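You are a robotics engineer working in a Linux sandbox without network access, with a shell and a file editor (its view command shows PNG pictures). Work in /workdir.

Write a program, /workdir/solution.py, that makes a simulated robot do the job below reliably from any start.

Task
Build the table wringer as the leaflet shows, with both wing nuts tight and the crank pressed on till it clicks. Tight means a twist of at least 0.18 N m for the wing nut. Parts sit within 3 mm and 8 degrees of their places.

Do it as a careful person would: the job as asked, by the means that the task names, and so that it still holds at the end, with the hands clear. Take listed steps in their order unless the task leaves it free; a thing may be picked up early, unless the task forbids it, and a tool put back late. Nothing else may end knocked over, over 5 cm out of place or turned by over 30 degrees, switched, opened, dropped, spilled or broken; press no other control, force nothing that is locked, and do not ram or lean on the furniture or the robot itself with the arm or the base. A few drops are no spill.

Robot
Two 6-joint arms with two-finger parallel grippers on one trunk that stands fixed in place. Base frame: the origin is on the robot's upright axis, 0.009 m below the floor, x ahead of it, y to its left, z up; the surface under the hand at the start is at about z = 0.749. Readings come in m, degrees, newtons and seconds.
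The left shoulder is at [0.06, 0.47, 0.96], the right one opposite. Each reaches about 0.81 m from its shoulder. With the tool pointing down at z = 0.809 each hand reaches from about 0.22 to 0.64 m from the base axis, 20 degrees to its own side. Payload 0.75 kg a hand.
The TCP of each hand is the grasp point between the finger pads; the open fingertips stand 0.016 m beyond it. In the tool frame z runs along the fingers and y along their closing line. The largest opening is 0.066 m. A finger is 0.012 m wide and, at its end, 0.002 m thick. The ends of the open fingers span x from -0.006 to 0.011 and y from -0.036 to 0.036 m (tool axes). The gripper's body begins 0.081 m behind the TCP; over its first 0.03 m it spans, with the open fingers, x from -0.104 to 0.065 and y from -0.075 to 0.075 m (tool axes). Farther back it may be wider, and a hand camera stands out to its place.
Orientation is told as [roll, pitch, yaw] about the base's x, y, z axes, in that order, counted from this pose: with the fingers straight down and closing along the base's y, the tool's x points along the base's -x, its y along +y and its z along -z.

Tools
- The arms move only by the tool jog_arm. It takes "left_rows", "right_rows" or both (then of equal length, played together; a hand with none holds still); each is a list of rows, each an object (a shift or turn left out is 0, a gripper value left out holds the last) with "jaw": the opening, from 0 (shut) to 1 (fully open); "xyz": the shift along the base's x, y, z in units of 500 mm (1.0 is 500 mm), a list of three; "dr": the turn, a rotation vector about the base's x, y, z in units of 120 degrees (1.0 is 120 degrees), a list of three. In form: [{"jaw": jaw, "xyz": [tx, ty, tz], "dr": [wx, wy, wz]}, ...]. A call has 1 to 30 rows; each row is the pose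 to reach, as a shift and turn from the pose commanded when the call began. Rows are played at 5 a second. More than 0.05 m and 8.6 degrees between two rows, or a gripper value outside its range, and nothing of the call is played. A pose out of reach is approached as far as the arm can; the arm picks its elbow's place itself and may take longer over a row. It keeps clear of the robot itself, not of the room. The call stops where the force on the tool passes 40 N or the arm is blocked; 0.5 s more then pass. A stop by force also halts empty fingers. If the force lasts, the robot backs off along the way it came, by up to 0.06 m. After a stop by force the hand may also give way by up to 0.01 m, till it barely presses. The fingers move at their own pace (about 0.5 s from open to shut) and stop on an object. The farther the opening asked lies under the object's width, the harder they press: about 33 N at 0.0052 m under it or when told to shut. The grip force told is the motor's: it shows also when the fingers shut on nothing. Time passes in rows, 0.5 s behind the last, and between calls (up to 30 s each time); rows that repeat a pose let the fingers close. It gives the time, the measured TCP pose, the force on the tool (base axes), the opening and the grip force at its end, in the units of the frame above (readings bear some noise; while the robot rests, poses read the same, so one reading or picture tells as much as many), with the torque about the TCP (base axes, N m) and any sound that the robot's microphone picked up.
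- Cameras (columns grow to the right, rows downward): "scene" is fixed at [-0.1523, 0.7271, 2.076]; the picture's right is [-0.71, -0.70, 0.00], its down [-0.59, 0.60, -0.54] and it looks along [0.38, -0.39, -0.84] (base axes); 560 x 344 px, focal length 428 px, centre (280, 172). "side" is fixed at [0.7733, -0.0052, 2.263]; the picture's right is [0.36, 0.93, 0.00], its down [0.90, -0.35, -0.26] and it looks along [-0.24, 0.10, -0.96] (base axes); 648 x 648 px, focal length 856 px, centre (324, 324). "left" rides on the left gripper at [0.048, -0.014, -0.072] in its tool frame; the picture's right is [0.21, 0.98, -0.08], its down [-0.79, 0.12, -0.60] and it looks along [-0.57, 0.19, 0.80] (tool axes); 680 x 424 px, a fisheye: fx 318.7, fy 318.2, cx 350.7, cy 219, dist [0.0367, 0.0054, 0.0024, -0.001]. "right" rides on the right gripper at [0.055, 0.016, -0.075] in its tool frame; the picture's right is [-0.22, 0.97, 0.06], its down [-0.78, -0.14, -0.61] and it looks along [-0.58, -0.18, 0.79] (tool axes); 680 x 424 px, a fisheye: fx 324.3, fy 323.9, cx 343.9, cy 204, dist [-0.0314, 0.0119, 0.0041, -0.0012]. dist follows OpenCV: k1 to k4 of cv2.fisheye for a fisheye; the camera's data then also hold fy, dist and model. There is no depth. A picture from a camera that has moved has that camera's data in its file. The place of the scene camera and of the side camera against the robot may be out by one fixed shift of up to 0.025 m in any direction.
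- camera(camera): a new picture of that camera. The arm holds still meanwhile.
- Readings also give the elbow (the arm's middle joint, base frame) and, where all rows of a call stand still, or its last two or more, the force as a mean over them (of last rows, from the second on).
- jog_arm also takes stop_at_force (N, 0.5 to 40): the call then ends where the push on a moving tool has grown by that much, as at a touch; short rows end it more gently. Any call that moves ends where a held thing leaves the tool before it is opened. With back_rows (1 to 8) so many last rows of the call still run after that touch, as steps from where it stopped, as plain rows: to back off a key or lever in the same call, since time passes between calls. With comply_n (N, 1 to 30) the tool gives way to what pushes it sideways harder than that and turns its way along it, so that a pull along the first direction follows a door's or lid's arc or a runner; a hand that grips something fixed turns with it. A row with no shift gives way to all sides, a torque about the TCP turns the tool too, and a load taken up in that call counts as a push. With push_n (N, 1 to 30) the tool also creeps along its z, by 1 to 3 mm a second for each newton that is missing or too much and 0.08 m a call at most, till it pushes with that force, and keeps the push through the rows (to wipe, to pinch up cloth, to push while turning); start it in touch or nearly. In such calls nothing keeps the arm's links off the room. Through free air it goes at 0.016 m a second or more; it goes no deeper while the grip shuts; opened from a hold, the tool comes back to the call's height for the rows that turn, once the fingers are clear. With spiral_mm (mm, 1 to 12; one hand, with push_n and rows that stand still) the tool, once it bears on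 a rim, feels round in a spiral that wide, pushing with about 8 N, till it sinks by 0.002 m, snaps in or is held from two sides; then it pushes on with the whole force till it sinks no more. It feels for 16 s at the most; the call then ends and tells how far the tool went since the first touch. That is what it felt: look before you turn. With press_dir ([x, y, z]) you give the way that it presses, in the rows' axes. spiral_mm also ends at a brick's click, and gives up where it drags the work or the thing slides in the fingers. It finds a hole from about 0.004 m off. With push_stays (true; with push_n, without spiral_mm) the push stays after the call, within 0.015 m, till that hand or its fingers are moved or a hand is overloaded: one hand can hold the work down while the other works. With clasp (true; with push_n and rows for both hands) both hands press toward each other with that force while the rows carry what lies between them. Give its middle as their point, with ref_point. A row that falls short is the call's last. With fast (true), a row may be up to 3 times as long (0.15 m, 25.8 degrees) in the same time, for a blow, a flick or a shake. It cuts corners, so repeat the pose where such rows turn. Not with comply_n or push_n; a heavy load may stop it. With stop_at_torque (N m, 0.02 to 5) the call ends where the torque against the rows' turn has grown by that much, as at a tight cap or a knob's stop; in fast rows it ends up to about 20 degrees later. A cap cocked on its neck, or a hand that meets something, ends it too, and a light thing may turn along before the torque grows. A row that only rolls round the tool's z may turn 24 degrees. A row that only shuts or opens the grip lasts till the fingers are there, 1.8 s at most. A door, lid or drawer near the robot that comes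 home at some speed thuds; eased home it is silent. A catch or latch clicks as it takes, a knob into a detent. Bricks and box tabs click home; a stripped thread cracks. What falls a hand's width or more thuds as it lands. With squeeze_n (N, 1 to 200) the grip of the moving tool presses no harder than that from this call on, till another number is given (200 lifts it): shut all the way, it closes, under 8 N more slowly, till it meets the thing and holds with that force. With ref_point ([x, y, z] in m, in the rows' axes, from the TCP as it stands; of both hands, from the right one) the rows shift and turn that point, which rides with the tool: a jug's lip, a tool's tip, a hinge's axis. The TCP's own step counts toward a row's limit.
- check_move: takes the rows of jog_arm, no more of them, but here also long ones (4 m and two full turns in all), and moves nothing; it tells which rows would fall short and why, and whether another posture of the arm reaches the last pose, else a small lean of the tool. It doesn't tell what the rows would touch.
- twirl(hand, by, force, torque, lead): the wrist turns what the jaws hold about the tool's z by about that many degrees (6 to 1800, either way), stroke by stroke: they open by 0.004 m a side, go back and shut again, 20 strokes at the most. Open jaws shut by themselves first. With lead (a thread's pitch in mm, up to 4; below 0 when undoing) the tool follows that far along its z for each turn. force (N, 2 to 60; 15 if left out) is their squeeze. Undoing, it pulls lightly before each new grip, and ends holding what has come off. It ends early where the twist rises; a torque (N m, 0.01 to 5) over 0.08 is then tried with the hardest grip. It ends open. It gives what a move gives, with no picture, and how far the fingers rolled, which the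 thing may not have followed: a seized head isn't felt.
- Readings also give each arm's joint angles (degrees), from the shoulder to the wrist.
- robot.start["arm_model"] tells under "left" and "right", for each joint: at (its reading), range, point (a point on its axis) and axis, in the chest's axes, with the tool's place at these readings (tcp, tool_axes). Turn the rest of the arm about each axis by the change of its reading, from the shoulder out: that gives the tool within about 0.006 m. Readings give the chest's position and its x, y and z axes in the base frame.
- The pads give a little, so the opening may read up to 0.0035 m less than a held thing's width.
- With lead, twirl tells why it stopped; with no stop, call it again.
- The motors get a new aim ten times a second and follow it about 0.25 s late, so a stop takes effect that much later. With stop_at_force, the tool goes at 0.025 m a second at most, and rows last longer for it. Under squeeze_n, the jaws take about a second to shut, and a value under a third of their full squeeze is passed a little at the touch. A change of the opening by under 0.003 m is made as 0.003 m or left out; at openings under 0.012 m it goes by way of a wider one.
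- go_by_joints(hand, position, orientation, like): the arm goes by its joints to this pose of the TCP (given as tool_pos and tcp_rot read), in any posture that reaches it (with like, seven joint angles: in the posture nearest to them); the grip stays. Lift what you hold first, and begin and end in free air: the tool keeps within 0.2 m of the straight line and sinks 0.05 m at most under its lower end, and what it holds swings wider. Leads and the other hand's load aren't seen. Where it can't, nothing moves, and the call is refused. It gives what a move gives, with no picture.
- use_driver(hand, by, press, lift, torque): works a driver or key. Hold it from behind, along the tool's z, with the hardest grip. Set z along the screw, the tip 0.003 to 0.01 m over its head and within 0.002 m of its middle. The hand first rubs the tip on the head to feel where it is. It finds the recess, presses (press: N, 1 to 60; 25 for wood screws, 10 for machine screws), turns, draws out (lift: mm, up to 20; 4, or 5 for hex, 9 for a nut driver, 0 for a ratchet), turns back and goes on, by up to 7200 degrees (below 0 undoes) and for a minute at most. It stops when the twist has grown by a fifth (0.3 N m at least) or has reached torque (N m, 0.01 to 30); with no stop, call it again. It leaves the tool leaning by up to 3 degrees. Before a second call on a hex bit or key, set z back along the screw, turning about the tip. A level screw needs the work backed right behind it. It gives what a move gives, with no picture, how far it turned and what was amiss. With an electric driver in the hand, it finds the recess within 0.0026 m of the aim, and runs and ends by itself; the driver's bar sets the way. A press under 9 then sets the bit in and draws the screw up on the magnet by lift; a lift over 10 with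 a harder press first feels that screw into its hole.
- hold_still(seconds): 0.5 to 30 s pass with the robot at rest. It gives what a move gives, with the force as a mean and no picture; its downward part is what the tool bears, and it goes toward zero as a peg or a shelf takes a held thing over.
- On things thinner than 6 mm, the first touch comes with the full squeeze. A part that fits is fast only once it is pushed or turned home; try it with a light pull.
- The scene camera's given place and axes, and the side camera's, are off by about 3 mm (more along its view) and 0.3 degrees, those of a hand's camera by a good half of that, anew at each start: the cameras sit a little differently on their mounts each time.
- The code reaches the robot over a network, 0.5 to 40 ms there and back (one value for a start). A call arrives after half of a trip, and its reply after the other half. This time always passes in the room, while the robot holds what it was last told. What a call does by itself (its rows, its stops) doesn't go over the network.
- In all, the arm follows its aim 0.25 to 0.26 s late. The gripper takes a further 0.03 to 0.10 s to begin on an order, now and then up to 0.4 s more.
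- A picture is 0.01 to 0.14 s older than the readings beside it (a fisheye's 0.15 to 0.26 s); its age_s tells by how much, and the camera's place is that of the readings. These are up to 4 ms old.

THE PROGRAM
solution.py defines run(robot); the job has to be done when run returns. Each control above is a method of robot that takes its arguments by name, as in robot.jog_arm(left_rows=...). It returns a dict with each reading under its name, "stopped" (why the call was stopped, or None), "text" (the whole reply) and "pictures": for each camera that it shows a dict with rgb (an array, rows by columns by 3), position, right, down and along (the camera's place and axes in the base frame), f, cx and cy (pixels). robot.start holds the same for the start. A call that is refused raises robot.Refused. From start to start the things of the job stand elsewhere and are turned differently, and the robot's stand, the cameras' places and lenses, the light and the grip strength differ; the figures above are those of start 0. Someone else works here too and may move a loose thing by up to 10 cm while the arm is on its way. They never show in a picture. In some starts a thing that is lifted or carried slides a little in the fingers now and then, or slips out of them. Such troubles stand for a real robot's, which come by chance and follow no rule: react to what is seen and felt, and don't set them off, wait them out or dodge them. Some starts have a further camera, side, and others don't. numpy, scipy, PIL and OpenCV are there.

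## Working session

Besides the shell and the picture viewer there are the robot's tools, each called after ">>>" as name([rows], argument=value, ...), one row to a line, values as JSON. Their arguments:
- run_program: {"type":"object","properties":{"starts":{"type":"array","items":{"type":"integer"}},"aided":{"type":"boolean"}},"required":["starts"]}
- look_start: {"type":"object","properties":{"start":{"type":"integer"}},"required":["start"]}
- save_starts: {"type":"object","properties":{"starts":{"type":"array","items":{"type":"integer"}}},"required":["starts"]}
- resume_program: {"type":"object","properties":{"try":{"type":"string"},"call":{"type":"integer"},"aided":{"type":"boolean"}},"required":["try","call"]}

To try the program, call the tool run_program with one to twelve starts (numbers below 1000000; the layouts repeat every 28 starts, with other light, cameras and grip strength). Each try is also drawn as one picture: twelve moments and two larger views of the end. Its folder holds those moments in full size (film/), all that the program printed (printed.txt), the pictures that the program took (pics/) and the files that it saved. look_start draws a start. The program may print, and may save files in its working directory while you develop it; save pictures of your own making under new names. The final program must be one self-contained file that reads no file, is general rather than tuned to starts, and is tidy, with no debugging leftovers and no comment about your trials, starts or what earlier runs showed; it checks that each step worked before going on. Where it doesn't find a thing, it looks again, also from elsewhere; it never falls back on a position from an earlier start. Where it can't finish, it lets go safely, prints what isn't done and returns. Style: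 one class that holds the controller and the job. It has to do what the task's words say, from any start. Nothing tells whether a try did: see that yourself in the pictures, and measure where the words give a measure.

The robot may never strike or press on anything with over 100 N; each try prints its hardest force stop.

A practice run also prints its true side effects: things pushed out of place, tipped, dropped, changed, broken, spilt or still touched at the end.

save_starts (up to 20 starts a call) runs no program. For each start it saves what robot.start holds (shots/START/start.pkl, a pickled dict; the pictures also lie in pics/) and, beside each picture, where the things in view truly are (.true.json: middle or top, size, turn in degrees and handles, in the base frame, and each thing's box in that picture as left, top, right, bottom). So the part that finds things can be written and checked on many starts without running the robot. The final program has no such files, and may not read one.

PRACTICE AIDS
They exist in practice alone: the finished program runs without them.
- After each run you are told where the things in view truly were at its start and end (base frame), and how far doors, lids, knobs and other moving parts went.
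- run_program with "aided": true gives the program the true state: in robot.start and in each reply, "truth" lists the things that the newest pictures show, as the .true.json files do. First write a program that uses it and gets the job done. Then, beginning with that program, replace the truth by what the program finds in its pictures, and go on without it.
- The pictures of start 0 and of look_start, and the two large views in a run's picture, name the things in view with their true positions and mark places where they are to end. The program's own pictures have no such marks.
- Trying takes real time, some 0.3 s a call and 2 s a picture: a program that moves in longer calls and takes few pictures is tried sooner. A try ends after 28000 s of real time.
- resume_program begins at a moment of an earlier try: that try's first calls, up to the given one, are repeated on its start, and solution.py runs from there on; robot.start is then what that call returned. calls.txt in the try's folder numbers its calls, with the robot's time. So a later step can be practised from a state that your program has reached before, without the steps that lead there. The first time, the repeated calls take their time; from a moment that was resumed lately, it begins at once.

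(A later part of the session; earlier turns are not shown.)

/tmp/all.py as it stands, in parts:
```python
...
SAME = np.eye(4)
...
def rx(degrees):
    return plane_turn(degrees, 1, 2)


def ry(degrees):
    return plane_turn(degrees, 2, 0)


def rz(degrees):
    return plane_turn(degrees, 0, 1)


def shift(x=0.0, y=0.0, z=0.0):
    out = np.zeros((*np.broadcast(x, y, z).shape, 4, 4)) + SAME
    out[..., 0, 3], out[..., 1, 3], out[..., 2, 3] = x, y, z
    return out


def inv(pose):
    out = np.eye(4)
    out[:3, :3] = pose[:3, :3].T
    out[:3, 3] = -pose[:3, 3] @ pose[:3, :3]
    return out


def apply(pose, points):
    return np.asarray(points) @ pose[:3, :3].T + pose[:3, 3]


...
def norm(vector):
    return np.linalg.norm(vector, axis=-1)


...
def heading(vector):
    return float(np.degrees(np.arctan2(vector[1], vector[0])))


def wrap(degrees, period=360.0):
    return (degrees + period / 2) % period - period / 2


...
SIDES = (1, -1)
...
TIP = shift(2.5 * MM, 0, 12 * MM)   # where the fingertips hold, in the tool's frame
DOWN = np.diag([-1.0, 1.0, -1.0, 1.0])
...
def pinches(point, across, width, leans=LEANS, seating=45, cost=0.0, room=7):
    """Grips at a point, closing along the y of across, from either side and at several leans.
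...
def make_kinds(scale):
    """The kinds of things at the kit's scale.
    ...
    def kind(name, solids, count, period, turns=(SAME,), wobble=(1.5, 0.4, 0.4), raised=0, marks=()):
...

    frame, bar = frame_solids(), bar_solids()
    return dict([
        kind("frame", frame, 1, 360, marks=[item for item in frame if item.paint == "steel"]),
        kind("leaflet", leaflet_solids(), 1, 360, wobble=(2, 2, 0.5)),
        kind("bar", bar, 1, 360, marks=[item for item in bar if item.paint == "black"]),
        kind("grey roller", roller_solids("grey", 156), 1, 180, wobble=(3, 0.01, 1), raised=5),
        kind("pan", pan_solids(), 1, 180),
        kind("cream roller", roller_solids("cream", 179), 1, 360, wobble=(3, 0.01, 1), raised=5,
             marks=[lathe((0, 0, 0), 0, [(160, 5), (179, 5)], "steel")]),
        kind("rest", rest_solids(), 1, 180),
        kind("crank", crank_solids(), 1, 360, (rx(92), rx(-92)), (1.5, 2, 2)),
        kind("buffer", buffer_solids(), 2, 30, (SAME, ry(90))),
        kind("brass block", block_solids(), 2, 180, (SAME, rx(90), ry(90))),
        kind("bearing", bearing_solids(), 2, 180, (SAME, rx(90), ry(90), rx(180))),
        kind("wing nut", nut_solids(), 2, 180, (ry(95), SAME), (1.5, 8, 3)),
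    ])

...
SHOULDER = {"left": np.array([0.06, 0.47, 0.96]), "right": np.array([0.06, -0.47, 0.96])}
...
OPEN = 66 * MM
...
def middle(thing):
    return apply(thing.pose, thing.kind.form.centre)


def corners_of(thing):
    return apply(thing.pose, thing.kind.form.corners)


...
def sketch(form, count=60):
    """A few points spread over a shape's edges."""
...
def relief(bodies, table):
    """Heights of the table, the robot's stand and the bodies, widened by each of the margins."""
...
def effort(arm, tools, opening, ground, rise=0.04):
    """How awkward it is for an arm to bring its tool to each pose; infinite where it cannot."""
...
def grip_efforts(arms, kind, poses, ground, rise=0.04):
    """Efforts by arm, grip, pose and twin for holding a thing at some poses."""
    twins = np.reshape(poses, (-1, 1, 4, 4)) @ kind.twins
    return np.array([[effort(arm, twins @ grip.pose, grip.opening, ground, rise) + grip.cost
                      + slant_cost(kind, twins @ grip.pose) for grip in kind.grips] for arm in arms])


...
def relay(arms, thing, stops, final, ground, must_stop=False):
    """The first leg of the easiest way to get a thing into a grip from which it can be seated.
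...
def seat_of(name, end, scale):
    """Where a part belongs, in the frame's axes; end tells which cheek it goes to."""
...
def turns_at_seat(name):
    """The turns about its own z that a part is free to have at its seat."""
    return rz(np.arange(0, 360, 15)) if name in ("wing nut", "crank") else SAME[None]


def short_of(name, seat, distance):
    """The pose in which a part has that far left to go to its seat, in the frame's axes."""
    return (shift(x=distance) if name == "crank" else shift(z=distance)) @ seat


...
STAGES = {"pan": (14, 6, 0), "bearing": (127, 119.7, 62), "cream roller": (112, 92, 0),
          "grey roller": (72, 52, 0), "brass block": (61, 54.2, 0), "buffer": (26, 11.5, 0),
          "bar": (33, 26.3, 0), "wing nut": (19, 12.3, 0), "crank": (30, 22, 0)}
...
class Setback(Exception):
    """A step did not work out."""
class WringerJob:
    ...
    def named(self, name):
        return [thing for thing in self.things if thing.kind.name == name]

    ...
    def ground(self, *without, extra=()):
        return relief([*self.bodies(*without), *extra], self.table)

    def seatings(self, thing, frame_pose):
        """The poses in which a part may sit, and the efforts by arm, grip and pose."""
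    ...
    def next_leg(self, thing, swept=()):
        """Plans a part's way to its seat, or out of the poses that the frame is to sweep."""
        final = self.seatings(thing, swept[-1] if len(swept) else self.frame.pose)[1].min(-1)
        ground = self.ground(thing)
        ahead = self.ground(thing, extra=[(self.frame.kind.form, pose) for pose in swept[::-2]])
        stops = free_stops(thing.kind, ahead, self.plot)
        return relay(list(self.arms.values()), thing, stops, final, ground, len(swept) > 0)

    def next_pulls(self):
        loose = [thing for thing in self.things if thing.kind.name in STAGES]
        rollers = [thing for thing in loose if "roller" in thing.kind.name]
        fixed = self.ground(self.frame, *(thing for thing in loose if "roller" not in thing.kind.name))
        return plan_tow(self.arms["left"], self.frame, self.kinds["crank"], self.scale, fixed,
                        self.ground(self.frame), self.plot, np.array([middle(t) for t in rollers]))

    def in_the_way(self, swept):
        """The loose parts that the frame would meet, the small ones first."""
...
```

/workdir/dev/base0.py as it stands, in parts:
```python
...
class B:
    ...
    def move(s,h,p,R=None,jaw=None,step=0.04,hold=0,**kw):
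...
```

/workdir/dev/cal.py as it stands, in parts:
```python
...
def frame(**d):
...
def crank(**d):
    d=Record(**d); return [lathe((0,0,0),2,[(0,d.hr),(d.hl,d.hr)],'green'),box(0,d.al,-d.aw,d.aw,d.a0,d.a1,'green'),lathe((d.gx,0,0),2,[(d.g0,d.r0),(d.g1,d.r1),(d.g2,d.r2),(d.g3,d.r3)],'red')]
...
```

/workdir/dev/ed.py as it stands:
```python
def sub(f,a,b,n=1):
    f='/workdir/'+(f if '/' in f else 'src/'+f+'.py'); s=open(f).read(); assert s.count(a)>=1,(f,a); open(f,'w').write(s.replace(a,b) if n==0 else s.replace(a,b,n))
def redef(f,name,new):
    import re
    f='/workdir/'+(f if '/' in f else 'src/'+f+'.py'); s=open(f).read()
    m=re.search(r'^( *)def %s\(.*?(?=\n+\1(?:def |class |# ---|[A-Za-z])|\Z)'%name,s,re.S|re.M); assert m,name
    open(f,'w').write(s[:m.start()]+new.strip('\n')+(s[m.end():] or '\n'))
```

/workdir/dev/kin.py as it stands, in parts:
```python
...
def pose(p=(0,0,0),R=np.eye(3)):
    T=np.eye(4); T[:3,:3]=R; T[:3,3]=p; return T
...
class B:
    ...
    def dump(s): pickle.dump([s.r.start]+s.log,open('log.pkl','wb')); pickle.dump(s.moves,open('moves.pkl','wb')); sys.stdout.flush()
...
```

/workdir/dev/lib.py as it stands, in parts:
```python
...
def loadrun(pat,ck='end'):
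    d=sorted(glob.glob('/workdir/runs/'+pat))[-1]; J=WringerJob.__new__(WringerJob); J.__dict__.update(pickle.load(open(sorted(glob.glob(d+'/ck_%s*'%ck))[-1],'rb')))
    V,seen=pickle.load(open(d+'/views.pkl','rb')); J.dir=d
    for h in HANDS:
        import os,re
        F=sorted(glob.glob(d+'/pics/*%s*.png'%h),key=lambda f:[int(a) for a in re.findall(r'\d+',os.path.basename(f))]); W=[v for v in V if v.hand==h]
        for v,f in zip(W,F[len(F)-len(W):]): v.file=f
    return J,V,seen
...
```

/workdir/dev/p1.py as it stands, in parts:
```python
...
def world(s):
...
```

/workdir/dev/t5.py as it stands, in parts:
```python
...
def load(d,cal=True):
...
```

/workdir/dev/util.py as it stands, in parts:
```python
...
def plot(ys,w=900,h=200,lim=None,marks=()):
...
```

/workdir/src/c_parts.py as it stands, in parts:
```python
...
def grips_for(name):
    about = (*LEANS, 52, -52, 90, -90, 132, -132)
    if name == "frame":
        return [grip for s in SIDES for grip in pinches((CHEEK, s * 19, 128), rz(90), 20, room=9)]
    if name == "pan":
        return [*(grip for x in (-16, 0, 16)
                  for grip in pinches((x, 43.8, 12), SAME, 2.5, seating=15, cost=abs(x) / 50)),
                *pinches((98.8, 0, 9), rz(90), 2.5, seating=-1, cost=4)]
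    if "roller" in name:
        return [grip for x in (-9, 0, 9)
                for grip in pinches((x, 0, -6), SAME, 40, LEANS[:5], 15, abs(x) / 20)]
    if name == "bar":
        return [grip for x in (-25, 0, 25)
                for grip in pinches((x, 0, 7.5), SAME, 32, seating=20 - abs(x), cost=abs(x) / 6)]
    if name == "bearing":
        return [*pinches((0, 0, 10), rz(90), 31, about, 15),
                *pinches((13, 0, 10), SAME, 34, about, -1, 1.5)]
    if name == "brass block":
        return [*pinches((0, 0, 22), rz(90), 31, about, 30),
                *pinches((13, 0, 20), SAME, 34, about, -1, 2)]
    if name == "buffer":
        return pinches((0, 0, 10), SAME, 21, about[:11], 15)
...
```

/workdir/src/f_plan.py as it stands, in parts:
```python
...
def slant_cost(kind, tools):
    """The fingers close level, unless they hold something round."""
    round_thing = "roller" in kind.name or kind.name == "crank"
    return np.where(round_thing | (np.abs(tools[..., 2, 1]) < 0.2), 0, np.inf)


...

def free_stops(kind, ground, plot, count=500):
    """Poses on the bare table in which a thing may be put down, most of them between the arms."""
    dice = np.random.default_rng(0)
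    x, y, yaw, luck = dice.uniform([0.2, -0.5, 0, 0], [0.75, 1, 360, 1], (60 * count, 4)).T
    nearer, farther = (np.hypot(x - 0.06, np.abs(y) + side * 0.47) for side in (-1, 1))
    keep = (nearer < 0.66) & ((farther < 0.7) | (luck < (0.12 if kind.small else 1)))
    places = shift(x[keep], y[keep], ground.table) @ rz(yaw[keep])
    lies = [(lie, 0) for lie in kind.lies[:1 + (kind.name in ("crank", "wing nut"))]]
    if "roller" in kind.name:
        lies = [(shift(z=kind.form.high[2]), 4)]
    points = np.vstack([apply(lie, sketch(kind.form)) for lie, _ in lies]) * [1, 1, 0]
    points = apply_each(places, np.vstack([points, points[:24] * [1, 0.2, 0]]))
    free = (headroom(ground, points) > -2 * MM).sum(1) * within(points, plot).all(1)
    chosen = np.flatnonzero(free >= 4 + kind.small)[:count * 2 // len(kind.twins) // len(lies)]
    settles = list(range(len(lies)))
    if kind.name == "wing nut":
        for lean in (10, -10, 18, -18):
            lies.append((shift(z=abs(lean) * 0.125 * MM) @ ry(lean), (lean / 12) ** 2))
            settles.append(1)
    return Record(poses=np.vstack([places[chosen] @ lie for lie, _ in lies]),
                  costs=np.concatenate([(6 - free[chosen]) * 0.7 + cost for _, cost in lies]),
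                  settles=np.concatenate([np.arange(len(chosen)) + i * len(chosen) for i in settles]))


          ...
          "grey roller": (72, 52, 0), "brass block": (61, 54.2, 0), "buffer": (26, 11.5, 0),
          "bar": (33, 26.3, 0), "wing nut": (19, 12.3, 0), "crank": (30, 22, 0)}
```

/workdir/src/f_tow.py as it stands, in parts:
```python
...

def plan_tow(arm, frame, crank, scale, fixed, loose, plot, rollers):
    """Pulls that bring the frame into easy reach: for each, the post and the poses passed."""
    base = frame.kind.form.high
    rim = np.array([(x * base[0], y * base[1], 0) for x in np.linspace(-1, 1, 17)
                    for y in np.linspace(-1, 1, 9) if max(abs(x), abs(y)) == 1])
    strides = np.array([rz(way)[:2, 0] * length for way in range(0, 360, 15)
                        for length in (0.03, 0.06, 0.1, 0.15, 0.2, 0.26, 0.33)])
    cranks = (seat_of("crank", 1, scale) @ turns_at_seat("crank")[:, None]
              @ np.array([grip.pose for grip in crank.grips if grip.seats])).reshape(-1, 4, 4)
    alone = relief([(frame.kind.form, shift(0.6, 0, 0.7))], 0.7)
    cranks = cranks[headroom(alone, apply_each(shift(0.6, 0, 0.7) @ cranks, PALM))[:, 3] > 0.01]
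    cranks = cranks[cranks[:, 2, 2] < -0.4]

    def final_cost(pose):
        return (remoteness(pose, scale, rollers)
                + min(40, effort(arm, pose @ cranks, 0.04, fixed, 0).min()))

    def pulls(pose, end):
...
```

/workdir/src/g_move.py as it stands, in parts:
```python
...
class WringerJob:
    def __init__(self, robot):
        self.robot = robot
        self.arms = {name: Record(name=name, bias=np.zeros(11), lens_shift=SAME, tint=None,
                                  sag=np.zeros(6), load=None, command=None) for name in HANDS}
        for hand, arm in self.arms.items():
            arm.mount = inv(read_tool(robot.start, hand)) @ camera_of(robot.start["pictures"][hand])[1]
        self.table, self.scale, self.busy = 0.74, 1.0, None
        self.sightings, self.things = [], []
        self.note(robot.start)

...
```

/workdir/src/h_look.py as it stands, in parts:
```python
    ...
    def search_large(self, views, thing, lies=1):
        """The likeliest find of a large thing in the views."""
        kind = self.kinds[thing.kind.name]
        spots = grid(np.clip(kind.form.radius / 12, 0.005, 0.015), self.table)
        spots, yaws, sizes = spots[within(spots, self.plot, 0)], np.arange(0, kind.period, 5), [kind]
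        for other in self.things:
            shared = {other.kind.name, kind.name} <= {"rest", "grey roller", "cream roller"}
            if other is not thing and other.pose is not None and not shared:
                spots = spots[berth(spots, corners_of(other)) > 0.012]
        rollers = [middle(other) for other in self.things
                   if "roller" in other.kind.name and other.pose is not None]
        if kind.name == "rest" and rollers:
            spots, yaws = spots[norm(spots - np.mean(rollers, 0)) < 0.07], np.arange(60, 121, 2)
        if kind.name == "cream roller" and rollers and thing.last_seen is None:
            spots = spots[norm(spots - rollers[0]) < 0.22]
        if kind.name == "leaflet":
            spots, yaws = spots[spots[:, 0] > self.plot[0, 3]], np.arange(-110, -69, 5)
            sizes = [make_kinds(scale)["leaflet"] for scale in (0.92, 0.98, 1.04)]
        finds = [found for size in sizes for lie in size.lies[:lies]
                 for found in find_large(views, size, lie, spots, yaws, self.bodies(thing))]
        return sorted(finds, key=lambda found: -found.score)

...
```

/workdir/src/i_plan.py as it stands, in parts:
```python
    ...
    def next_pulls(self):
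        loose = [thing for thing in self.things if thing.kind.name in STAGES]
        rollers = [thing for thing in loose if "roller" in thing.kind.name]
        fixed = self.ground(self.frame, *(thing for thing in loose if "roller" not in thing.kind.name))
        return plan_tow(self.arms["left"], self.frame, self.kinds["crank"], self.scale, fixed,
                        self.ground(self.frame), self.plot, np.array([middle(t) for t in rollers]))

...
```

```bash
cd /workdir/dev; cat p1.py pall; grep -A12 "^def within" ../src/f_find.py | head -8; sed -n '/^def busy_spots/,$p' ../src/f_find.py | head -75
```

```text
from lib import *
TN={'frame':'frame','leaflet':'leaflet','top bar':'bar','drip':'pan','grey top':'grey roller','cream':'cream roller','rest':'rest','crank':'crank','buffer':'buffer','brass':'brass block','nut':'wing nut','bearing':'bearing'}
def world(s):
    J=WringerJob(Record(start=start(s))); T=things(s)
    if s<12 and not any('leaflet' in o['name'] for o in T): T=T+[o for o in things(s+28) if 'leaflet' in o['name']]
    f=[o for o in T if 'frame' in o['name']][0]; r=[o for o in T if 'rest' in o['name']][0]; J.scale=f['size'][0]/.31; J.table=f['foot_top_z'][0]; J.kinds=make_kinds(J.scale)
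    if not any('leaflet' in o['name'] for o in T): T.append(dict(name='leaflet',centre=[.79,-.18,0],yaw=-90))
    for o in T:
        n=[v for k,v in TN.items() if k in o['name']][0]; k=J.kinds[n]; y=r['yaw'] if 'roller' in n else o['yaw']
        J.things.append(Record(kind=k,pose=shift(*o['centre'][:2],J.table)@rz(y)@k.lies[0],end=1,grudges=0))
    J.frame=J.named('frame')[0]; R=np.vstack([corners_of(t) for t in J.things])[:,:2]@PLOT_AXES.T; J.plot=R.min(0),R.max(0)
    return J
S=260
def px(p): return (int((1.0-p[1])*S),int((0.98-p[0])*S))
COL={'frame':(0,140,0),'pan':(255,255,255),'bearing':(40,90,160),'brass block':(0,215,255),'buffer':(0,0,255),'cream roller':(180,230,240),'grey roller':(150,130,110),'bar':(60,220,60),'wing nut':(255,0,255),'crank':(255,160,0),'rest':(30,60,110),'leaflet':(200,200,200)}
def poly(im,k,T,fill):
    P=cv2.convexHull(np.array([px(p) for p in apply(T,k.form.corners)]))
    cv2.fillPoly(im,[P],COL[k.name]) if fill else cv2.polylines(im,[P],True,COL[k.name],1)
if __name__=='__main__':
  for s in [int(a) for a in sys.argv[2:] or range(28)][int(sys.argv[1])::2]:
    J=world(s); t0=time.time(); im=np.full((int(0.85*S),int(1.55*S),3),50,np.uint8); im[0]=255; im[:,0]=255
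    for t in J.things: poly(im,t.kind,t.pose,False)
    c,pulls=J.next_pulls(); out='%d tow %.0f x%d %.0fs'%(s,c,len(pulls),time.time()-t0)
    if pulls:
        sw=np.vstack([p.poses for p in pulls])
        for t in J.in_the_way(sw):
            try: l=J.next_leg(t,sw); t.pose=l.settled; out+=' %s:%.0f'%(t.kind.name[:3],l.cost)
            except Setback: out+=' %s:FAIL'%t.kind.name[:3]
        for p in pulls:
            e=[p.end*.135*J.scale,0,0]; cv2.arrowedLine(im,px(apply(J.frame.pose,e)),px(apply(p.poses[-1],e)),(0,255,255),2); J.frame.pose=p.poses[-1]; poly(im,J.frame.kind,J.frame.pose,False)
    im2=im.copy()
    for t in J.things: poly(im2,t.kind,t.pose,True)
    im=im//2+im2//2; cv2.circle(im,px((.06,.47)),int(.515*S),(110,110,110),1); cv2.imwrite('/tmp/L%02d.png'%s,label(im,str(s))); out+=' |'
    for n in STAGES:
        for t,e in zip(J.named(n),SIDES):
            t.end=e; out+=' '+n[:3]
            try:
                for i in range(6):
                    l=J.next_leg(t); out+=('%.0f'%l.cost if i==0 else '')+l.arm.name[0].upper()
                    if l.stop is None: break
                    t.pose=l.settled
            except Setback: out+='FAIL'
            t.pose=J.frame.pose@seat_of(n,e,J.scale)
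    print(out,'%.0fs'%(time.time()-t0),flush=True)
#!/bin/bash
cd /workdir; dev/par p1.py $@ | sort -n; cd dev; python -c "
from util import *
cv2.imwrite('a.png',tile([cv2.imread('/tmp/L%02d.png'%s) for s in range(28)],4))"
def within(points, plot, margin=0.035):
    """Tells which points lie over the table, whose middle is at plot."""
    return (np.abs(apply(inv(plot), points)[..., :2]) < TABLE_SIZE / 2 - margin).all(-1)


def tint_within(views, plot):
    """The middling colour of the table in a camera's views."""
    spots, found = grid(0.02, plot[2, 3]), []
def busy_spots(views, spots, plot, others):
    """The spots of a grid that show edges running all ways, as small parts do; plainest first."""
    total, weights = 0.0, 0.02
    for view in views:
        height, width = view.clear.shape
        beams = rays(view.lens, np.dstack(np.meshgrid(np.arange(1.5, width, 4), np.arange(1.5, height, 4))))
        beams, eye = beams @ view.pose[:3, :3].T, view.pose[:3, 3]
        floor = eye + beams * (plot[2, 3] - eye[2]) / np.minimum(beams[..., 2:], -0.05)
        free = unhidden(view, floor, others)[1] * within(floor, plot, 0)
        free = cv2.erode(cv2.resize(free, (width, height)), np.ones((7, 7))) > 0.9
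        image = np.log(blur(view.rgb.astype(np.float32), 1) + 20)
        gy, gx = np.gradient(image, axis=(0, 1))
        gain = free / (norm(gx) ** 2 + norm(gy) ** 2 + 0.008)
        size = 0.011 * view.lens.fx / (eye[2] - plot[2, 3] + 0.05)
        xx, yy, xy = (blur((a * b).sum(2) * gain, size) for a, b in ((gx, gx), (gy, gy), (gx, gy)))
        pixels, shown = unhidden(view, spots + [0, 0, 0.01], others)
        weight = blur(shown, 1.5) ** 2 * (0.4 / norm(spots - eye)) ** 4
        total = total + weight * sample(xx + yy - np.hypot(xx - yy, 2 * xy), pixels)
        weights = weights + weight
    score = total / weights
    peaks = (score == cv2.dilate(score, np.ones((9, 9)))) & (score > 0.02)
    return spots[peaks][np.argsort(-score[peaks])]


def shading(form, pose, eye, beams):
    """Four layers that a shape's picture is made of: its top, itself, its shadow and the ground."""
    beams, size = beams.reshape(-1, 3) @ pose[:3, :3], beams.shape[:2]
    far, higher = (cast(form, apply(inv(pose), eye + [0, 0, up]), beams)[0].reshape(size)
                   for up in (0, 1e-4))
    top, whole = (blur(np.float32(mask), 0.8) for mask in (higher > far + 0.9e-4, far < 9))
    return np.array([top, whole, blur(whole, 3) * (1 - whole), np.ones_like(whole)])


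def resemblance(view, kinds, lies, spot, others):
    """How much of what a view shows round a spot each small kind explains, in each lie and yaw."""
    size, slide, step = 38, 13, 1.7 * MM
    eye, centre, wide = view.pose[:3, 3], spot + [0, 0, 0.012], (size + 2 * slide,) * 2
    across = unit(np.cross(centre - eye, [1, 0, 0]))
    axes = np.array([across, np.cross(unit(centre - eye), across)]) * step
    beams = unit(centre + (np.dstack(np.indices(wide)) - (wide[0] - 1) / 2) @ axes - eye)
    pixels, weight = unhidden(view, eye + beams * (spot[2] - eye[2]) / beams[..., 2:], others)
    weight = cv2.erode(weight, np.ones((3, 3)))
    patch = np.moveaxis(sample(colours(view.rgb, 1.2), pixels) * [3, 3, 1], 2, 0)
    patch -= (patch * weight).sum((1, 2), keepdims=True) / (weight.sum() + 1e-6)

    def slid(layers, images):
        sums = np.fft.irfft2(np.fft.rfft2(layers, wide).conj() * np.fft.rfft2(images * weight))
        return np.moveaxis(sums[..., :2 * slide + 1, :2 * slide + 1], (-2, -1), (0, 1))

    variance = slid(np.ones((size, size)), np.square(patch).sum(0)) + 0.004 * size ** 2
    finds = []
    for kind, lie in ((kind, lie) for kind in kinds for lie in kind.lies[:lies]):
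        odds = odds_at(view, pixels, kind.form.paints[0])
        period = kind.period if abs(lie[2, 2]) > 0.99 else 360
        for yaw in range(0, period * int((weight * odds).sum() > 15), 15):
            pose = shift(*spot) @ rz(yaw) @ lie
            layers = shading(kind.form, pose, eye, beams[slide:-slide, slide:-slide])
            shared = slid(layers[:, None], patch)
            factors = np.linalg.solve(slid(layers[:, None] * layers, 1) + np.eye(4), shared)
            score = ((factors * shared).sum((2, 3)) / variance
                     * np.sqrt(0.01 + np.abs(slid(layers[1], odds)) / layers[1].sum()))
            beam = centre + (np.array(divmod(score.argmax(), 2 * slide + 1)) - slide) @ axes - eye
            place = eye + beam * (centre[2] - eye[2]) / beam[2]
            finds.append(Record(kind=kind, pose=shift(*(place - centre)) @ pose, score=score.max()))
    return sorted(finds, key=lambda found: -found.score)


def identify(view, kinds, lies, spot, others):
    """The small things that may lie near a spot of a close view, the likeliest first."""
    guesses, finds = resemblance(view, kinds, lies, spot, others), []
    if guesses and norm((middle(guesses[0]) - spot)[:2]) > 0.016:
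        guesses = resemblance(view, kinds, lies, np.append(middle(guesses[0])[:2], spot[2]), others)
    for kind in kinds:
        for guess in [guess for guess in guesses if guess.kind is kind][:2 + lies]:
            if guess.score > 0.4 * guesses[0].score:
```

```bash
cd /workdir/dev; python - <<'E'
from ed import *
sub('c_parts','113.5','110',0); sub('c_parts','"cream", 179)','"cream", 180)'); sub('c_parts','(179, 5)','(180, 5)')
sub('dev/p1.py',"R=np.vstack([corners_of(t) for t in J.things])[:,:2]@PLOT_AXES.T; J.plot=R.min(0),R.max(0)","A=rz(wrap(r['yaw']+90,180)); R=apply(inv(A),np.vstack([corners_of(t) for t in J.things])); J.plot=A@shift(R[:,0].max()-.33,R[:,1].min()+.66,J.table)")
sub('dev/p1.py',"grudges=0","grudges=0,seated=False,last_seen=None")
E
python - <<'E'
from lib import *
from p1 import world
for s in (28,29,33,35):
    J,V,S=loadrun('018_start%d'%s,'map'); W=world(s); print(J.plot[:2,3],heading(J.plot[:3,0]),W.plot[:2,3],heading(W.plot[:3,0]))
E
time ./pall
```

```text
[0.55 0.13] 2.5 [0.58 0.27] -2.0
[0.6 0.1] -6.5 [0.63 0.27] -6.000000000000001
[0.55 0.11] 2.0 [0.54 0.26] -1.0
[0.58 0.1 ] -3.5000000000000004 [0.59 0.24] -4.0
0 tow 11 x2 3s win:10 pan:6 bar:5 | pan0L bea8RL bea7RL cre0L gre0L bra6RL bra4L buf0L buf6RL bar0L win8RL win0L cra15RL 19s
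1 tow 14 x2 2s win:8 bea:7 pan:6 bar:9 | pan0L bea8RL bea0L cre0L gre0L bra11RL bra1L buf6RL buf6RL bar1L win0L win13RL cra19RL 19s
2 tow 11 x2 3s win:8 bea:5 pan:6 bar:5 | pan1L bea0L bea7RL cre1L gre3L bra6RL bra6RL buf7RL buf6RL bar0L winFAIL win0L cra10R 17s
3 tow 12 x2 3s pan:5 bar:6 | pan0L bea8RL bea1L cre0L gre0L bra12RL bra0L buf6RL buf3L bar3L winFAIL win9RL cra12RL 17s
4 tow 12 x2 2s pan:6 | pan0L bea1L bea11LL cre0L gre0L bra1L bra6RL buf6RL buf1L bar0L win14LLL win15LLL craFAIL 17s
5 tow 8 x1 1s pan:6 bar:5 | pan1L bea12RL bea7RL cre2L gre0L bra6RL bra0L buf1L buf7RL bar0L win16LL win12LL cra12RL 17s
6 tow 8 x1 1s win:9 pan:5 bar:5 | pan0L bea7RL bea7RL cre0L gre0L bra6RL braFAIL buf6RL buf6RL bar0L win0L win13LLL cra12RL 17s
7 tow 7 x1 2s win:FAIL pan:6 bar:5 | pan1L bea8RL bea8RL cre0L gre0L bra12LL bra6RL buf6RL buf6RL bar0L win14LLL winFAIL craFAIL 17s
8 tow 8 x1 1s buf:5 win:8 pan:6 bar:5 | pan1L bea8RL bea8RL cre2L gre3L bra7RL bra10RL buf6RL buf0L bar0L winFAIL win0L craFAIL 15s
9 tow 14 x2 2s bea:6 pan:5 bar:5 | pan0L bea10RL bea2L cre0L gre0L bra6RL bra6RL buf2L buf6RL bar0L win13RRL win8RL craFAIL 19s
10 tow 18 x2 2s pan:7 bar:FAIL | pan8L bea9RL bea1L cre1L gre0L bra6RL bra10RL buf6RL buf6RL barFAIL win13LLL win13RL craFAIL 14s
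11 tow 12 x2 2s pan:5 bar:6 | pan0L bea8RL bea8RL cre1L gre0L bra6RL bra6RL buf1L buf7RL bar0L win10RL win20LLL craFAIL 13s
12 tow 9 x1 2s bea:7 pan:6 bar:6 | pan0L bea1L bea6RL cre0L gre0L bra6RL braFAIL buf7LL buf2L bar0L win15RRL win14RRL craFAIL 16s
13 tow 15 x2 2s win:8 pan:5 bar:FAIL | pan0L bea1L bea1L cre0L gre0L bra1L bra1L buf6RL buf1L barFAIL win0L win13RLL craFAIL 13s
14 tow 8 x1 2s win:8 pan:5 bar:6 | pan0L bea9RL bea9RL cre0L gre0L bra7RL bra7RL buf7RL buf1L bar0L win0L win8LL cra20RL 14s
15 tow 8 x1 1s win:8 pan:6 | pan1L bea6RL bea1L cre11RL gre1L bra11RL bra6RL buf6RL buf6RL bar0L win14RRL win0L cra12RL 16s
16 tow 16 x2 2s win:9 bra:7 pan:9 bar:FAIL | pan10LL bea9RL bea9RL cre1L gre0L bra0L bra6RL buf6RL buf6RL barFAIL win8LL win16LLL craFAIL 17s
17 tow 8 x1 1s win:15 pan:6 | pan1L bea6RL bea9RL cre0L gre0L bra6RL braFAIL buf7RL buf0L bar2L win8LL winFAIL cra13RL 13s
18 tow 5 x1 1s win:FAIL pan:5 | pan0L bea1L bea6RL cre0L gre0L bra1L bra5RL buf2L buf1L bar0L win16LLL winFAIL craFAIL 16s
19 tow 8 x1 1s buf:6 pan:6 bar:5 | pan0L bea7RL bea0L cre1L gre0L bra0L bra6RL buf0L buf6RL bar0L win13RRL win15RRL cra12RL 18s
20 tow 17 x2 3s buf:5 bea:5 pan:6 | pan1L bea1L bea8RL cre1L gre0L bra6RL bra6RL buf0L buf6RL barFAIL win9RL win14RLL craFAIL 21s
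21 tow 14 x2 3s pan:5 bar:6 | pan1L bea7RL bea9LL cre0L gre0L bra7RL bra6RL buf0L buf6RL bar0L win10RL win9RL cra15RL 20s
22 tow 8 x1 3s pan:6 bar:12 | pan1L bea7RL bea9L cre0L gre0L bra6RL bra3L buf6RL buf1L bar2L win8LL win9RL cra14RL 15s
23 tow 13 x2 3s pan:5 bar:6 | pan0L bea1L bea6RL cre0L gre0L bra5RL bra6RL buf6RL buf7RL bar1L win9RL win13LLL craFAIL 21s
24 tow 14 x2 3s pan:5 bar:9 | pan0L bea7RL bea7RL cre0L gre0L bra6RL bra6RL buf1L buf0L bar1L win8RL win9RL craFAIL 18s
25 tow 10 x1 3s win:8 pan:6 | pan1L bea8RL bea7RL cre0L gre0L bra6RL bra7RL buf6RL buf0L barFAIL win14RRL win0L cra13RL 19s
26 tow 8 x1 2s bea:6 pan:5 bar:5 | pan0L bea1L bea1L cre0L gre0L bra7RL bra6RL buf6RL buf6RL bar0L win16RLL win14RLL craFAIL 19s
27 tow 14 x2 3s win:8 pan:6 bar:5 | pan1L bea8RL bea7RL cre1L gre0L bra5RL bra10RL buf6RL buf6RL bar0L win0L win13LLL cra15RL 21s
real	4m5.677s
user	7m41.916s
sys	0m13.212s
```

```bash
cd /workdir/dev; python - <<'E'
from ed import *
sub('dev/p1.py',"J.plot=A@shift(R[:,0].max()-.33,R[:,1].min()+.66,J.table)","J.plot=shift(*r['centre'][:2],J.table)@A@shift(.24,0,0)")
E
cat > p2.py <<'E'
from p1 import *
# caches worlds after the tow
def save(J,s): pickle.dump([(t.kind.name,t.pose) for t in J.things],open('/tmp/w%d.pkl'%s,'wb'))
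def towed_world(s,upto=None):
    J=world(s)
    for t,(n,p) in zip(J.things,pickle.load(open('/tmp/w%d.pkl'%s,'rb'))): t.pose=p
    for n in STAGES:
        for t,e in zip(J.named(n),SIDES): t.end=e
    for n in list(STAGES)[:list(STAGES).index(upto)]:
        for t in J.named(n): t.pose=J.frame.pose@seat_of(n,t.end,J.scale)
    return J
if __name__=='__main__':
  for s in range(28)[int(sys.argv[1])::2]:
    J=world(s); c,pulls=J.next_pulls(); sw=np.vstack([p.poses for p in pulls]); out=''
    for t in J.in_the_way(sw):
        try: t.pose=J.next_leg(t,sw).settled
        except Setback: out+=' %s:FAIL'%t.kind.name[:3]
    J.frame.pose=sw[-1]; save(J,s); J=towed_world(s,'crank'); t=J.named('crank')[0]; A=list(J.arms.values())
    f=J.seatings(t,J.frame.pose)[1].min(-1); h=grip_efforts(A,t.kind,t.pose,J.ground(t))[:,:,0].min(-1); S=apply(J.frame.pose,[.17,0,0])-SHOULDER['left']; m=middle(t)-SHOULDER['right']
    print(s,'tow %.0f'%c,'r %.2f rel %.0f'%(norm(S[:2]),wrap(heading(J.frame.pose[:3,0])-heading(S))),'final',f.min(1),f.argmin(1),'here',h.min(1),h.argmin(1),'r %.2f rel %.0f'%(norm(m[:2]),wrap(heading(t.pose[:3,2])-heading(m))),out)
E
./par p2.py | sort -n; python -c "
from lib import *
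for i,g in enumerate(make_kinds(1)['crank'].grips[:16]): print(i,g.point,'z',g.pose[:3,2],'x',g.pose[:3,0])"
```

```text
0 tow 11 r 0.31 rel 106 final [5.28  inf] [10  0] here [ inf 0.45] [ 0 27] r 0.60 rel -130 
1 tow 14 r 0.36 rel 99 final [12.08   inf] [26  0] here [ inf 0.09] [ 0 16] r 0.50 rel -133 
2 tow 11 r 0.54 rel -30 final [5.29 8.88] [26 26] here [ inf 0.12] [ 0 16] r 0.38 rel -83 
3 tow 12 r 0.33 rel 105 final [4.37  inf] [28  0] here [2.1  0.07] [25 17] r 0.47 rel -162 
4 tow 12 r 0.52 rel 66 final [inf inf] [0 0] here [0.36 0.53] [19 22] r 0.58 rel -137 
5 tow 8 r 0.52 rel -46 final [ 5. inf] [26  0] here [ inf 0.05] [ 0 16] r 0.49 rel -117 
6 tow 8 r 0.51 rel -60 final [4.35  inf] [28  0] here [ inf 0.03] [ 0 16] r 0.48 rel -89 
7 tow 7 r 0.39 rel 94 final [inf inf] [0 0] here [ inf 0.05] [ 0 16] r 0.46 rel -138  win:FAIL
8 tow 8 r 0.53 rel -39 final [inf inf] [0 0] here [ inf 0.07] [ 0 16] r 0.41 rel -86 
9 tow 14 r 0.50 rel -46 final [11.85   inf] [12  0] here [ inf 0.02] [ 0 16] r 0.47 rel -103 
10 tow 17 r 0.39 rel 94 final [7.73  inf] [26  0] here [ inf 0.03] [ 0 17] r 0.43 rel -126  bar:FAIL
11 tow 12 r 0.51 rel -61 final [inf inf] [0 0] here [ inf 0.03] [ 0 16] r 0.46 rel -122 
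12 tow 9 r 0.53 rel 71 final [inf inf] [0 0] here [0.56 0.59] [20 26] r 0.62 rel -118  bar:FAIL
13 tow 15 r 0.50 rel -66 final [inf inf] [0 0] here [0.51 1.9 ] [21 28] r 0.68 rel -132  bar:FAIL
14 tow 8 r 0.49 rel 75 final [4.31  inf] [12  0] here [ inf 0.39] [ 0 23] r 0.56 rel -159 
15 tow 8 r 0.31 rel 114 final [4.39  inf] [10  0] here [ inf 0.35] [ 0 24] r 0.59 rel -112 
16 tow 15 r 0.50 rel -61 final [inf inf] [0 0] here [ inf 0.05] [ 0 17] r 0.40 rel -108  bar:FAIL
17 tow 8 r 0.50 rel -52 final [6.78  inf] [26  0] here [ inf 0.29] [ 0 27] r 0.57 rel -85 
18 tow 5 r 0.49 rel -64 final [5.11  inf] [10  0] here [0.1  0.49] [16 26] r 0.60 rel -139  win:FAIL
19 tow 8 r 0.50 rel -40 final [5.03  inf] [26  0] here [ inf 0.28] [ 0 25] r 0.55 rel -116 
20 tow 17 r 0.48 rel -70 final [inf inf] [0 0] here [ inf 0.32] [ 0 26] r 0.58 rel -90 
21 tow 14 r 0.33 rel 104 final [6.86  inf] [26  0] here [ inf 0.02] [ 0 17] r 0.45 rel -109 
22 tow 8 r 0.52 rel -61 final [6.78  inf] [26  0] here [ inf 0.24] [ 0 16] r 0.55 rel -91 
23 tow 13 r 0.29 rel 115 final [inf inf] [0 0] here [ inf 0.48] [ 0 22] r 0.57 rel -142 
24 tow 14 r 0.49 rel -61 final [inf inf] [0 0] here [ inf 0.02] [ 0 16] r 0.46 rel -102 
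25 tow 10 r 0.53 rel -54 final [ 5. inf] [26  0] here [ inf 0.12] [ 0 16] r 0.52 rel -109 
26 tow 8 r 0.51 rel -48 final [6.95  inf] [10  0] here [ inf 0.02] [ 0 16] r 0.46 rel -106 
27 tow 14 r 0.39 rel 94 final [7.71  inf] [26  0] here [ inf 0.03] [ 0 17] r 0.43 rel -113 
0 [ 0.  0. 10.] z [ 0.  1. -0.] x [-0. -0. -1.]
1 [ 0.  0. 10.] z [ 0.  1. -0.] x [0. 0. 1.]
2 [ 0.  0. 10.] z [0.   0.97 0.26] x [-0.    0.26 -0.97]
3 [ 0.  0. 10.] z [0.   0.97 0.26] x [ 0.   -0.26  0.97]
4 [ 0.  0. 10.] z [0.   0.87 0.5 ] x [-0.    0.5  -0.87]
5 [ 0.  0. 10.] z [0.   0.87 0.5 ] x [ 0.   -0.5   0.87]
6 [0. 0. 8.] z [-0.    0.97 -0.26] x [-0.   -0.26 -0.97]
7 [0. 0. 8.] z [-0.    0.97 -0.26] x [0.   0.26 0.97]
8 [ 0.  0. 10.] z [ 0.34  0.94 -0.  ] x [-0. -0. -1.]
9 [ 0.  0. 10.] z [ 0.34  0.94 -0.  ] x [ 0. -0.  1.]
10 [ 0.  0. 10.] z [ 0.33  0.91 -0.26] x [-0.09 -0.24 -0.97]
11 [ 0.  0. 10.] z [ 0.33  0.91 -0.26] x [0.09 0.24 0.97]
12 [0. 0. 7.] z [ 0.3   0.81 -0.5 ] x [-0.17 -0.47 -0.87]
13 [0. 0. 7.] z [ 0.3   0.81 -0.5 ] x [0.17 0.47 0.87]
14 [ 0.  0. 10.] z [-0.34  0.94 -0.  ] x [-0. -0. -1.]
15 [ 0.  0. 10.] z [-0.34  0.94 -0.  ] x [0. 0. 1.]
```

```bash
cd /workdir/dev; python - <<'E'
from ed import *
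sub('c_parts','''        return [grip for s in SIDES
                for z, roll, leans in ((10, 0, (0, -15, -30)), (8, 0, (15,)), (10, 20, (0, 15)),
                                       (7, 20, (30,)), (10, -20, (0,)))
                for grip in pinches((0, 0, z), rz(-s * roll) @ rx(s * 90) @ rz(s * 90), 26, leans,
                                    room=6)]''','''        hub = [(10, 0, (0, -20)), (8, 0, (15,)), (9, 22, (0, 20)), (8, 22, (30,)), (7, 22, (40,))]
        handle = [(62, roll, (0, 20, 35)) for roll in (0, 20, -20)]
        return [grip for s in SIDES
                for x, width, cost, places in ((0, 26, 0, hub), (56, 21.7, 1.5, handle))
                for z, roll, leans in places
                for grip in pinches((x, 0, z), rz(-s * roll) @ rx(s * 90) @ rz(s * 90), width,
                                    leans, cost=cost, room=6)]''')
sub('c_parts','''        return [grip for x in (-25, 0, 25)
                for grip in pinches((x, 0, 7.5), SAME, 32, seating=20 - abs(x), cost=abs(x) / 6)]''','''        return [grip for x in (-25, 0, 25) for slant in (0, 13, -13)
                for grip in pinches((x, 0, 9 if slant else 7.5), rx(slant), 32, room=6,
                                    seating=20 - abs(x), cost=(abs(x) + abs(slant)) / 6)]''')
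sub('f_plan','(np.abs(tools[..., 2, 1]) < 0.2)','(np.abs(tools[..., 2, 1]) < 0.25)')
sub('f_plan','"crank": (30, 22, 0)','"crank": (31, 23, 7)')
sub('f_plan','''def free_stops(kind, ground, plot, count=500):''','''def odd_pinch(arms, thing, ground):
    """The easiest way to pinch a small thing about its middle, whichever way it is turned."""
    points, best = apply(thing.pose, sketch(thing.kind.form)), Record(cost=np.inf)
    centre = apply(thing.pose, thing.kind.form.centre * [1, 1, 0.7 if thing.kind.name == "wing nut" else 1])
    for yaw in range(0, 360, 15):
        extent = apply(rz(-yaw), points - centre)[:, 1]
        opening = min(np.ptp(extent) + 0.009, OPEN)
        tools = (shift(*centre) @ rz(yaw) @ shift(y=(extent.min() + extent.max()) / 2)
                 @ ry(np.arange(-50, 51, 10)) @ DOWN @ inv(TIP))
        for arm in arms:
            costs = effort(arm, tools, opening, ground, 0.02) + 30 * opening
            if costs.min() < best.cost:
                grip = Record(pose=inv(thing.pose) @ tools[costs.argmin()], width=None, opening=opening)
                best = Record(arm=arm, grip=grip, twin=SAME, stop=None, cost=costs.min())
    if np.isinf(best.cost):
        raise Setback("no hand can get at it")
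    return best


def free_stops(kind, ground, plot, lies=1, count=500):''')
sub('f_plan','''kind.lies[:1 + (kind.name in ("crank", "wing nut"))]]''','''kind.lies[:lies + (kind.name in ("crank", "wing nut"))]]''')
sub('f_tow','''    cranks = (seat_of("crank", 1, scale) @ turns_at_seat("crank")[:, None]
              @ np.array([grip.pose for grip in crank.grips if grip.seats])).reshape(-1, 4, 4)
    alone = relief([(frame.kind.form, shift(0.6, 0, 0.7))], 0.7)''','''    cranks = (short_of("crank", seat_of("crank", 1, scale), 0.007) @ turns_at_seat("crank")[:, None]
              @ np.array([grip.pose for grip in kinds["crank"].grips if not grip.cost])).reshape(-1, 4, 4)
    alone = relief([(frame.kind.form, shift(0.6, 0, 0.7)),
                    (kinds["bar"].form, shift(0.6, 0, 0.72) @ seat_of("bar", 1, scale))], 0.7)''')
sub('f_tow','frame, crank, scale','frame, kinds, scale'); sub('i_plan','self.kinds["crank"]','self.kinds')
sub('f_tow','min(40, effort','min(12, effort')
redef('i_plan','next_leg','''
    def next_leg(self, thing):
        """Plans a part's way to its seat, or out of the way of the frame if that is to move."""
        arms, ground, clearing = list(self.arms.values()), self.ground(thing), len(self.swept) > 0
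        final = self.seatings(thing, self.swept[-1] if clearing else self.frame.pose)[1].min(-1)
        tipped = abs(thing.pose[2] @ thing.kind.lies[0][2] - thing.pose[2, 3] * thing.kind.lies[0][2, 3] - 1) > 0.3
        stops = self.stops_for(thing, 4 if tipped else 1)
        try:
            return relay(arms, thing, stops, np.minimum(final, 20) if clearing else final, ground, clearing)
        except Setback:
            if not thing.kind.small or np.isinf(final.min()):
                raise
        return odd_pinch(arms, thing, ground)

    def stops_for(self, thing, lies):
        ahead = self.ground(thing, extra=[(self.frame.kind.form, pose) for pose in self.swept[::-2]])
        return free_stops(thing.kind, ahead, self.plot, lies)
''')
sub('i_plan','abs(thing.pose[2] @ thing.kind.lies[0][2] - thing.pose[2, 3] * thing.kind.lies[0][2, 3] - 1) > 0.3','thing.pose[2, :3] @ thing.kind.lies[0][2, :3] < 0.7')
sub('g_move','self.sightings, self.things = [], []','self.sightings, self.things, self.swept = [], [], []')
sub('dev/p1.py',"        for t in J.in_the_way(sw):\n            try: l=J.next_leg(t,sw); t.pose=l.settled; out+=' %s:%.0f'%(t.kind.name[:3],l.cost)","        J.swept=sw\n        for t in J.in_the_way(sw):\n            try: l=J.next_leg(t); t.pose=l.settled if l.grip.width else J.stops_for(t,1).poses[0]; out+=' %s:%.0f'%(t.kind.name[:3],l.cost)+'odd'*(not l.grip.width)")
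sub('dev/p1.py',"    im2=im.copy()","    im2=im.copy(); J.swept=[]; pickle.dump([(t.kind.name,t.pose) for t in J.things],open('/tmp/w%d.pkl'%s,'wb'))")
sub('dev/p1.py',"                    if l.stop is None: break","                    if not l.grip.width: out+='odd'\n                    if l.stop is None: out+='g%d'%l.grip.point[0] if n=='crank' else ''; break")
sub('dev/p1.py',"out+='FAIL'\n","m=middle(t)-SHOULDER['left']; out+='FAIL(%.2f,%.0f)'%(norm(m[:2]),wrap(heading(t.pose[:3,0])-heading(m),180))\n")
E
time ./pall
```

```text
0 tow 12 x2 4s win:10 pan:6 bar:5 | pan1L bea8RL bea7RL cre0L gre0L bra6RL bra4L buf0L buf6RL bar0L win8RL win0L cra10RLg56 21s
1 tow 14 x2 3s win:8 bea:7 pan:6 bar:8 | pan1L bea7RL bea0L cre0L gre0L bra11RL bra1L buf6RL buf6RL bar1L win0L win13RL cra9RLg56 21s
2 tow 12 x2 3s win:8 bea:5 pan:6 bar:5 | pan1L bea1L bea6RL cre1L gre3L bra6RL bra6RL buf7RL buf6RL bar0L win5Rodd win0L cra4Rg56 18s
3 tow 12 x2 3s pan:6 bar:7 | pan0L bea8RL bea1L cre0L gre0L bra12RL bra0L buf6RL buf3L bar3L win5Lodd win9RL cra9RLg56 19s
4 tow 13 x2 3s pan:7 | pan1L bea1L bea11LL cre0L gre0L bra1L bra6RL buf6RL buf1L bar0L win14LLL win15LLL cra9LLg56 19s
5 tow 8 x1 2s pan:6 bar:5 | pan1L bea12RL bea7RL cre2L gre0L bra6RL bra0L buf1L buf7RL bar0L win16LL win12LL cra10RLg56 19s
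6 tow 8 x1 1s win:9 pan:6 bar:5 | pan1L bea7RL bea7RL cre0L gre0L bra6RL bra6Lodd buf6RL buf6RL bar0L win0L win13LLL cra6Rg56 18s
7 tow 8 x1 2s win:1odd pan:6 bar:6 | pan1L bea8RL bea8RL cre0L gre0L bra12LL bra6RL buf6RL buf6RL bar0L win14LLL win15LLL cra10RLg0 23s
8 tow 9 x1 1s buf:5 win:8 pan:7 bar:6 | pan1L bea8RL bea8RL cre2L gre3L bra8RL bra11RL buf6RL buf0L bar0L win2Rodd win3L cra5Rg56 15s
9 tow 14 x2 3s bea:6 pan:5 bar:6 | pan0L bea10RL bea2L cre0L gre0L bra6RL bra6RL buf2L buf6RL bar0L win13RRL win8RL cra7Rg56 20s
10 tow 17 x2 2s bea:6 pan:7 bar:FAIL | pan1L bea9RL bea0L cre1L gre0L bra6RL bra10RL buf6RL buf6RL barFAIL(0.47,-1) win15LRL win14RL cra9RLg56 21s
11 tow 12 x2 3s pan:7 bar:6 | pan2L bea8RL bea8RL cre1L gre0L bra6RL bra6RL buf1L buf7RL bar0L win10RL win20LLL cra10RLg56 20s
12 tow 9 x1 2s bea:7 pan:6 bar:15 | pan0L bea2L bea7RL cre0L gre0L bra6RL bra4Lodd buf7LL buf2L bar6L win15RRL win14RRL cra9LLg56 20s
13 tow 15 x2 3s win:9 pan:7 bar:13 | pan1L bea1L bea1L cre0L gre0L bra1L bra1L buf6RL buf1L bar0L win0L win13RLL cra9LLg0 18s
14 tow 8 x1 3s win:8 pan:5 bar:6 | pan0L bea8RL bea9RL cre0L gre0L bra7RL bra7RL buf7RL buf1L bar0L win0L win8LL cra9RLg56 19s
15 tow 8 x1 1s win:8 pan:8 | pan1L bea15RL bea1L cre16RL gre1L bra12RL bra7RL buf8RL buf8RL bar0L win16RRL win0L cra15RLg0 18s
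16 tow 15 x2 3s win:9 bra:7 pan:11 bar:FAIL | pan5L bea9RL bea10RL cre1L gre0L bra1L bra6RL buf6RL buf6RL bar25LL win8LL win15LRL cra5Rg56 25s
17 tow 8 x1 1s win:15 pan:6 | pan1L bea6RL bea9RL cre0L gre0L bra6RL bra5Lodd buf7RL buf0L bar2L win8LL win5Rodd cra10RLg56 19s
18 tow 5 x1 2s win:FAIL pan:5 | pan0L bea1L bea6RL cre0L gre0L bra1L bra5RL buf2L buf1L bar0L win16LLL win1Lodd cra5Rg56 17s
19 tow 9 x1 2s buf:6 pan:6 bar:6 | pan1L bea7RL bea0L cre1L gre0L bra0L bra6RL buf0L buf6RL bar8L win13RRL win15RRL cra11RLg56 21s
20 tow 18 x2 3s buf:5 bea:6 pan:7 | pan1L bea1L bea17RLL cre0L gre0L bra6RL bra6RL buf0L buf6RL barFAIL(0.69,-89) win9RL win15RRL cra19RLg0 22s
21 tow 14 x2 3s pan:5 bar:7 | pan1L bea7RL bea9LL cre0L gre0L bra7RL bra6RL buf0L buf6RL bar1L win10RL win9RL cra9RLg56 22s
22 tow 8 x1 3s pan:6 bar:6 | pan1L bea7RL bea9L cre0L gre0L bra6RL bra3L buf6RL buf1L bar8L win8LL win9RL cra10RLg56 19s
23 tow 13 x2 3s pan:6 bar:7 | pan0L bea1L bea6RL cre0L gre0L bra5RL bra6RL buf6RL buf7RL bar1L win9RL win13LLL cra10RLg56 23s
24 tow 15 x2 3s pan:5 bar:6 | pan0L bea7RL bea7RL cre0L gre0L bra6RL bra6RL buf1L buf0L bar2L win8RL win9RL cra6Rg56 18s
25 tow 11 x1 3s win:8 pan:6 | pan1L bea10RL bea10RL cre0L gre0L bra6RL bra7RL buf6RL buf0L barFAIL(0.66,82) win14RLL win0L cra9Rg56 19s
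26 tow 8 x1 1s bea:6 pan:5 bar:6 | pan0L bea1L bea1L cre0L gre0L bra7RL bra6RL buf6RL buf6RL bar0L win17RLL win14RLL cra5Rg56 20s
27 tow 15 x2 3s win:8 pan:7 bar:6 | pan1L bea11RL bea11RL cre1L gre0L bra6RL bra11RL buf6RL buf6RL bar0L win0L win13LLL cra11RLg56 21s
real	4m45.722s
user	8m53.234s
sys	0m16.738s
```

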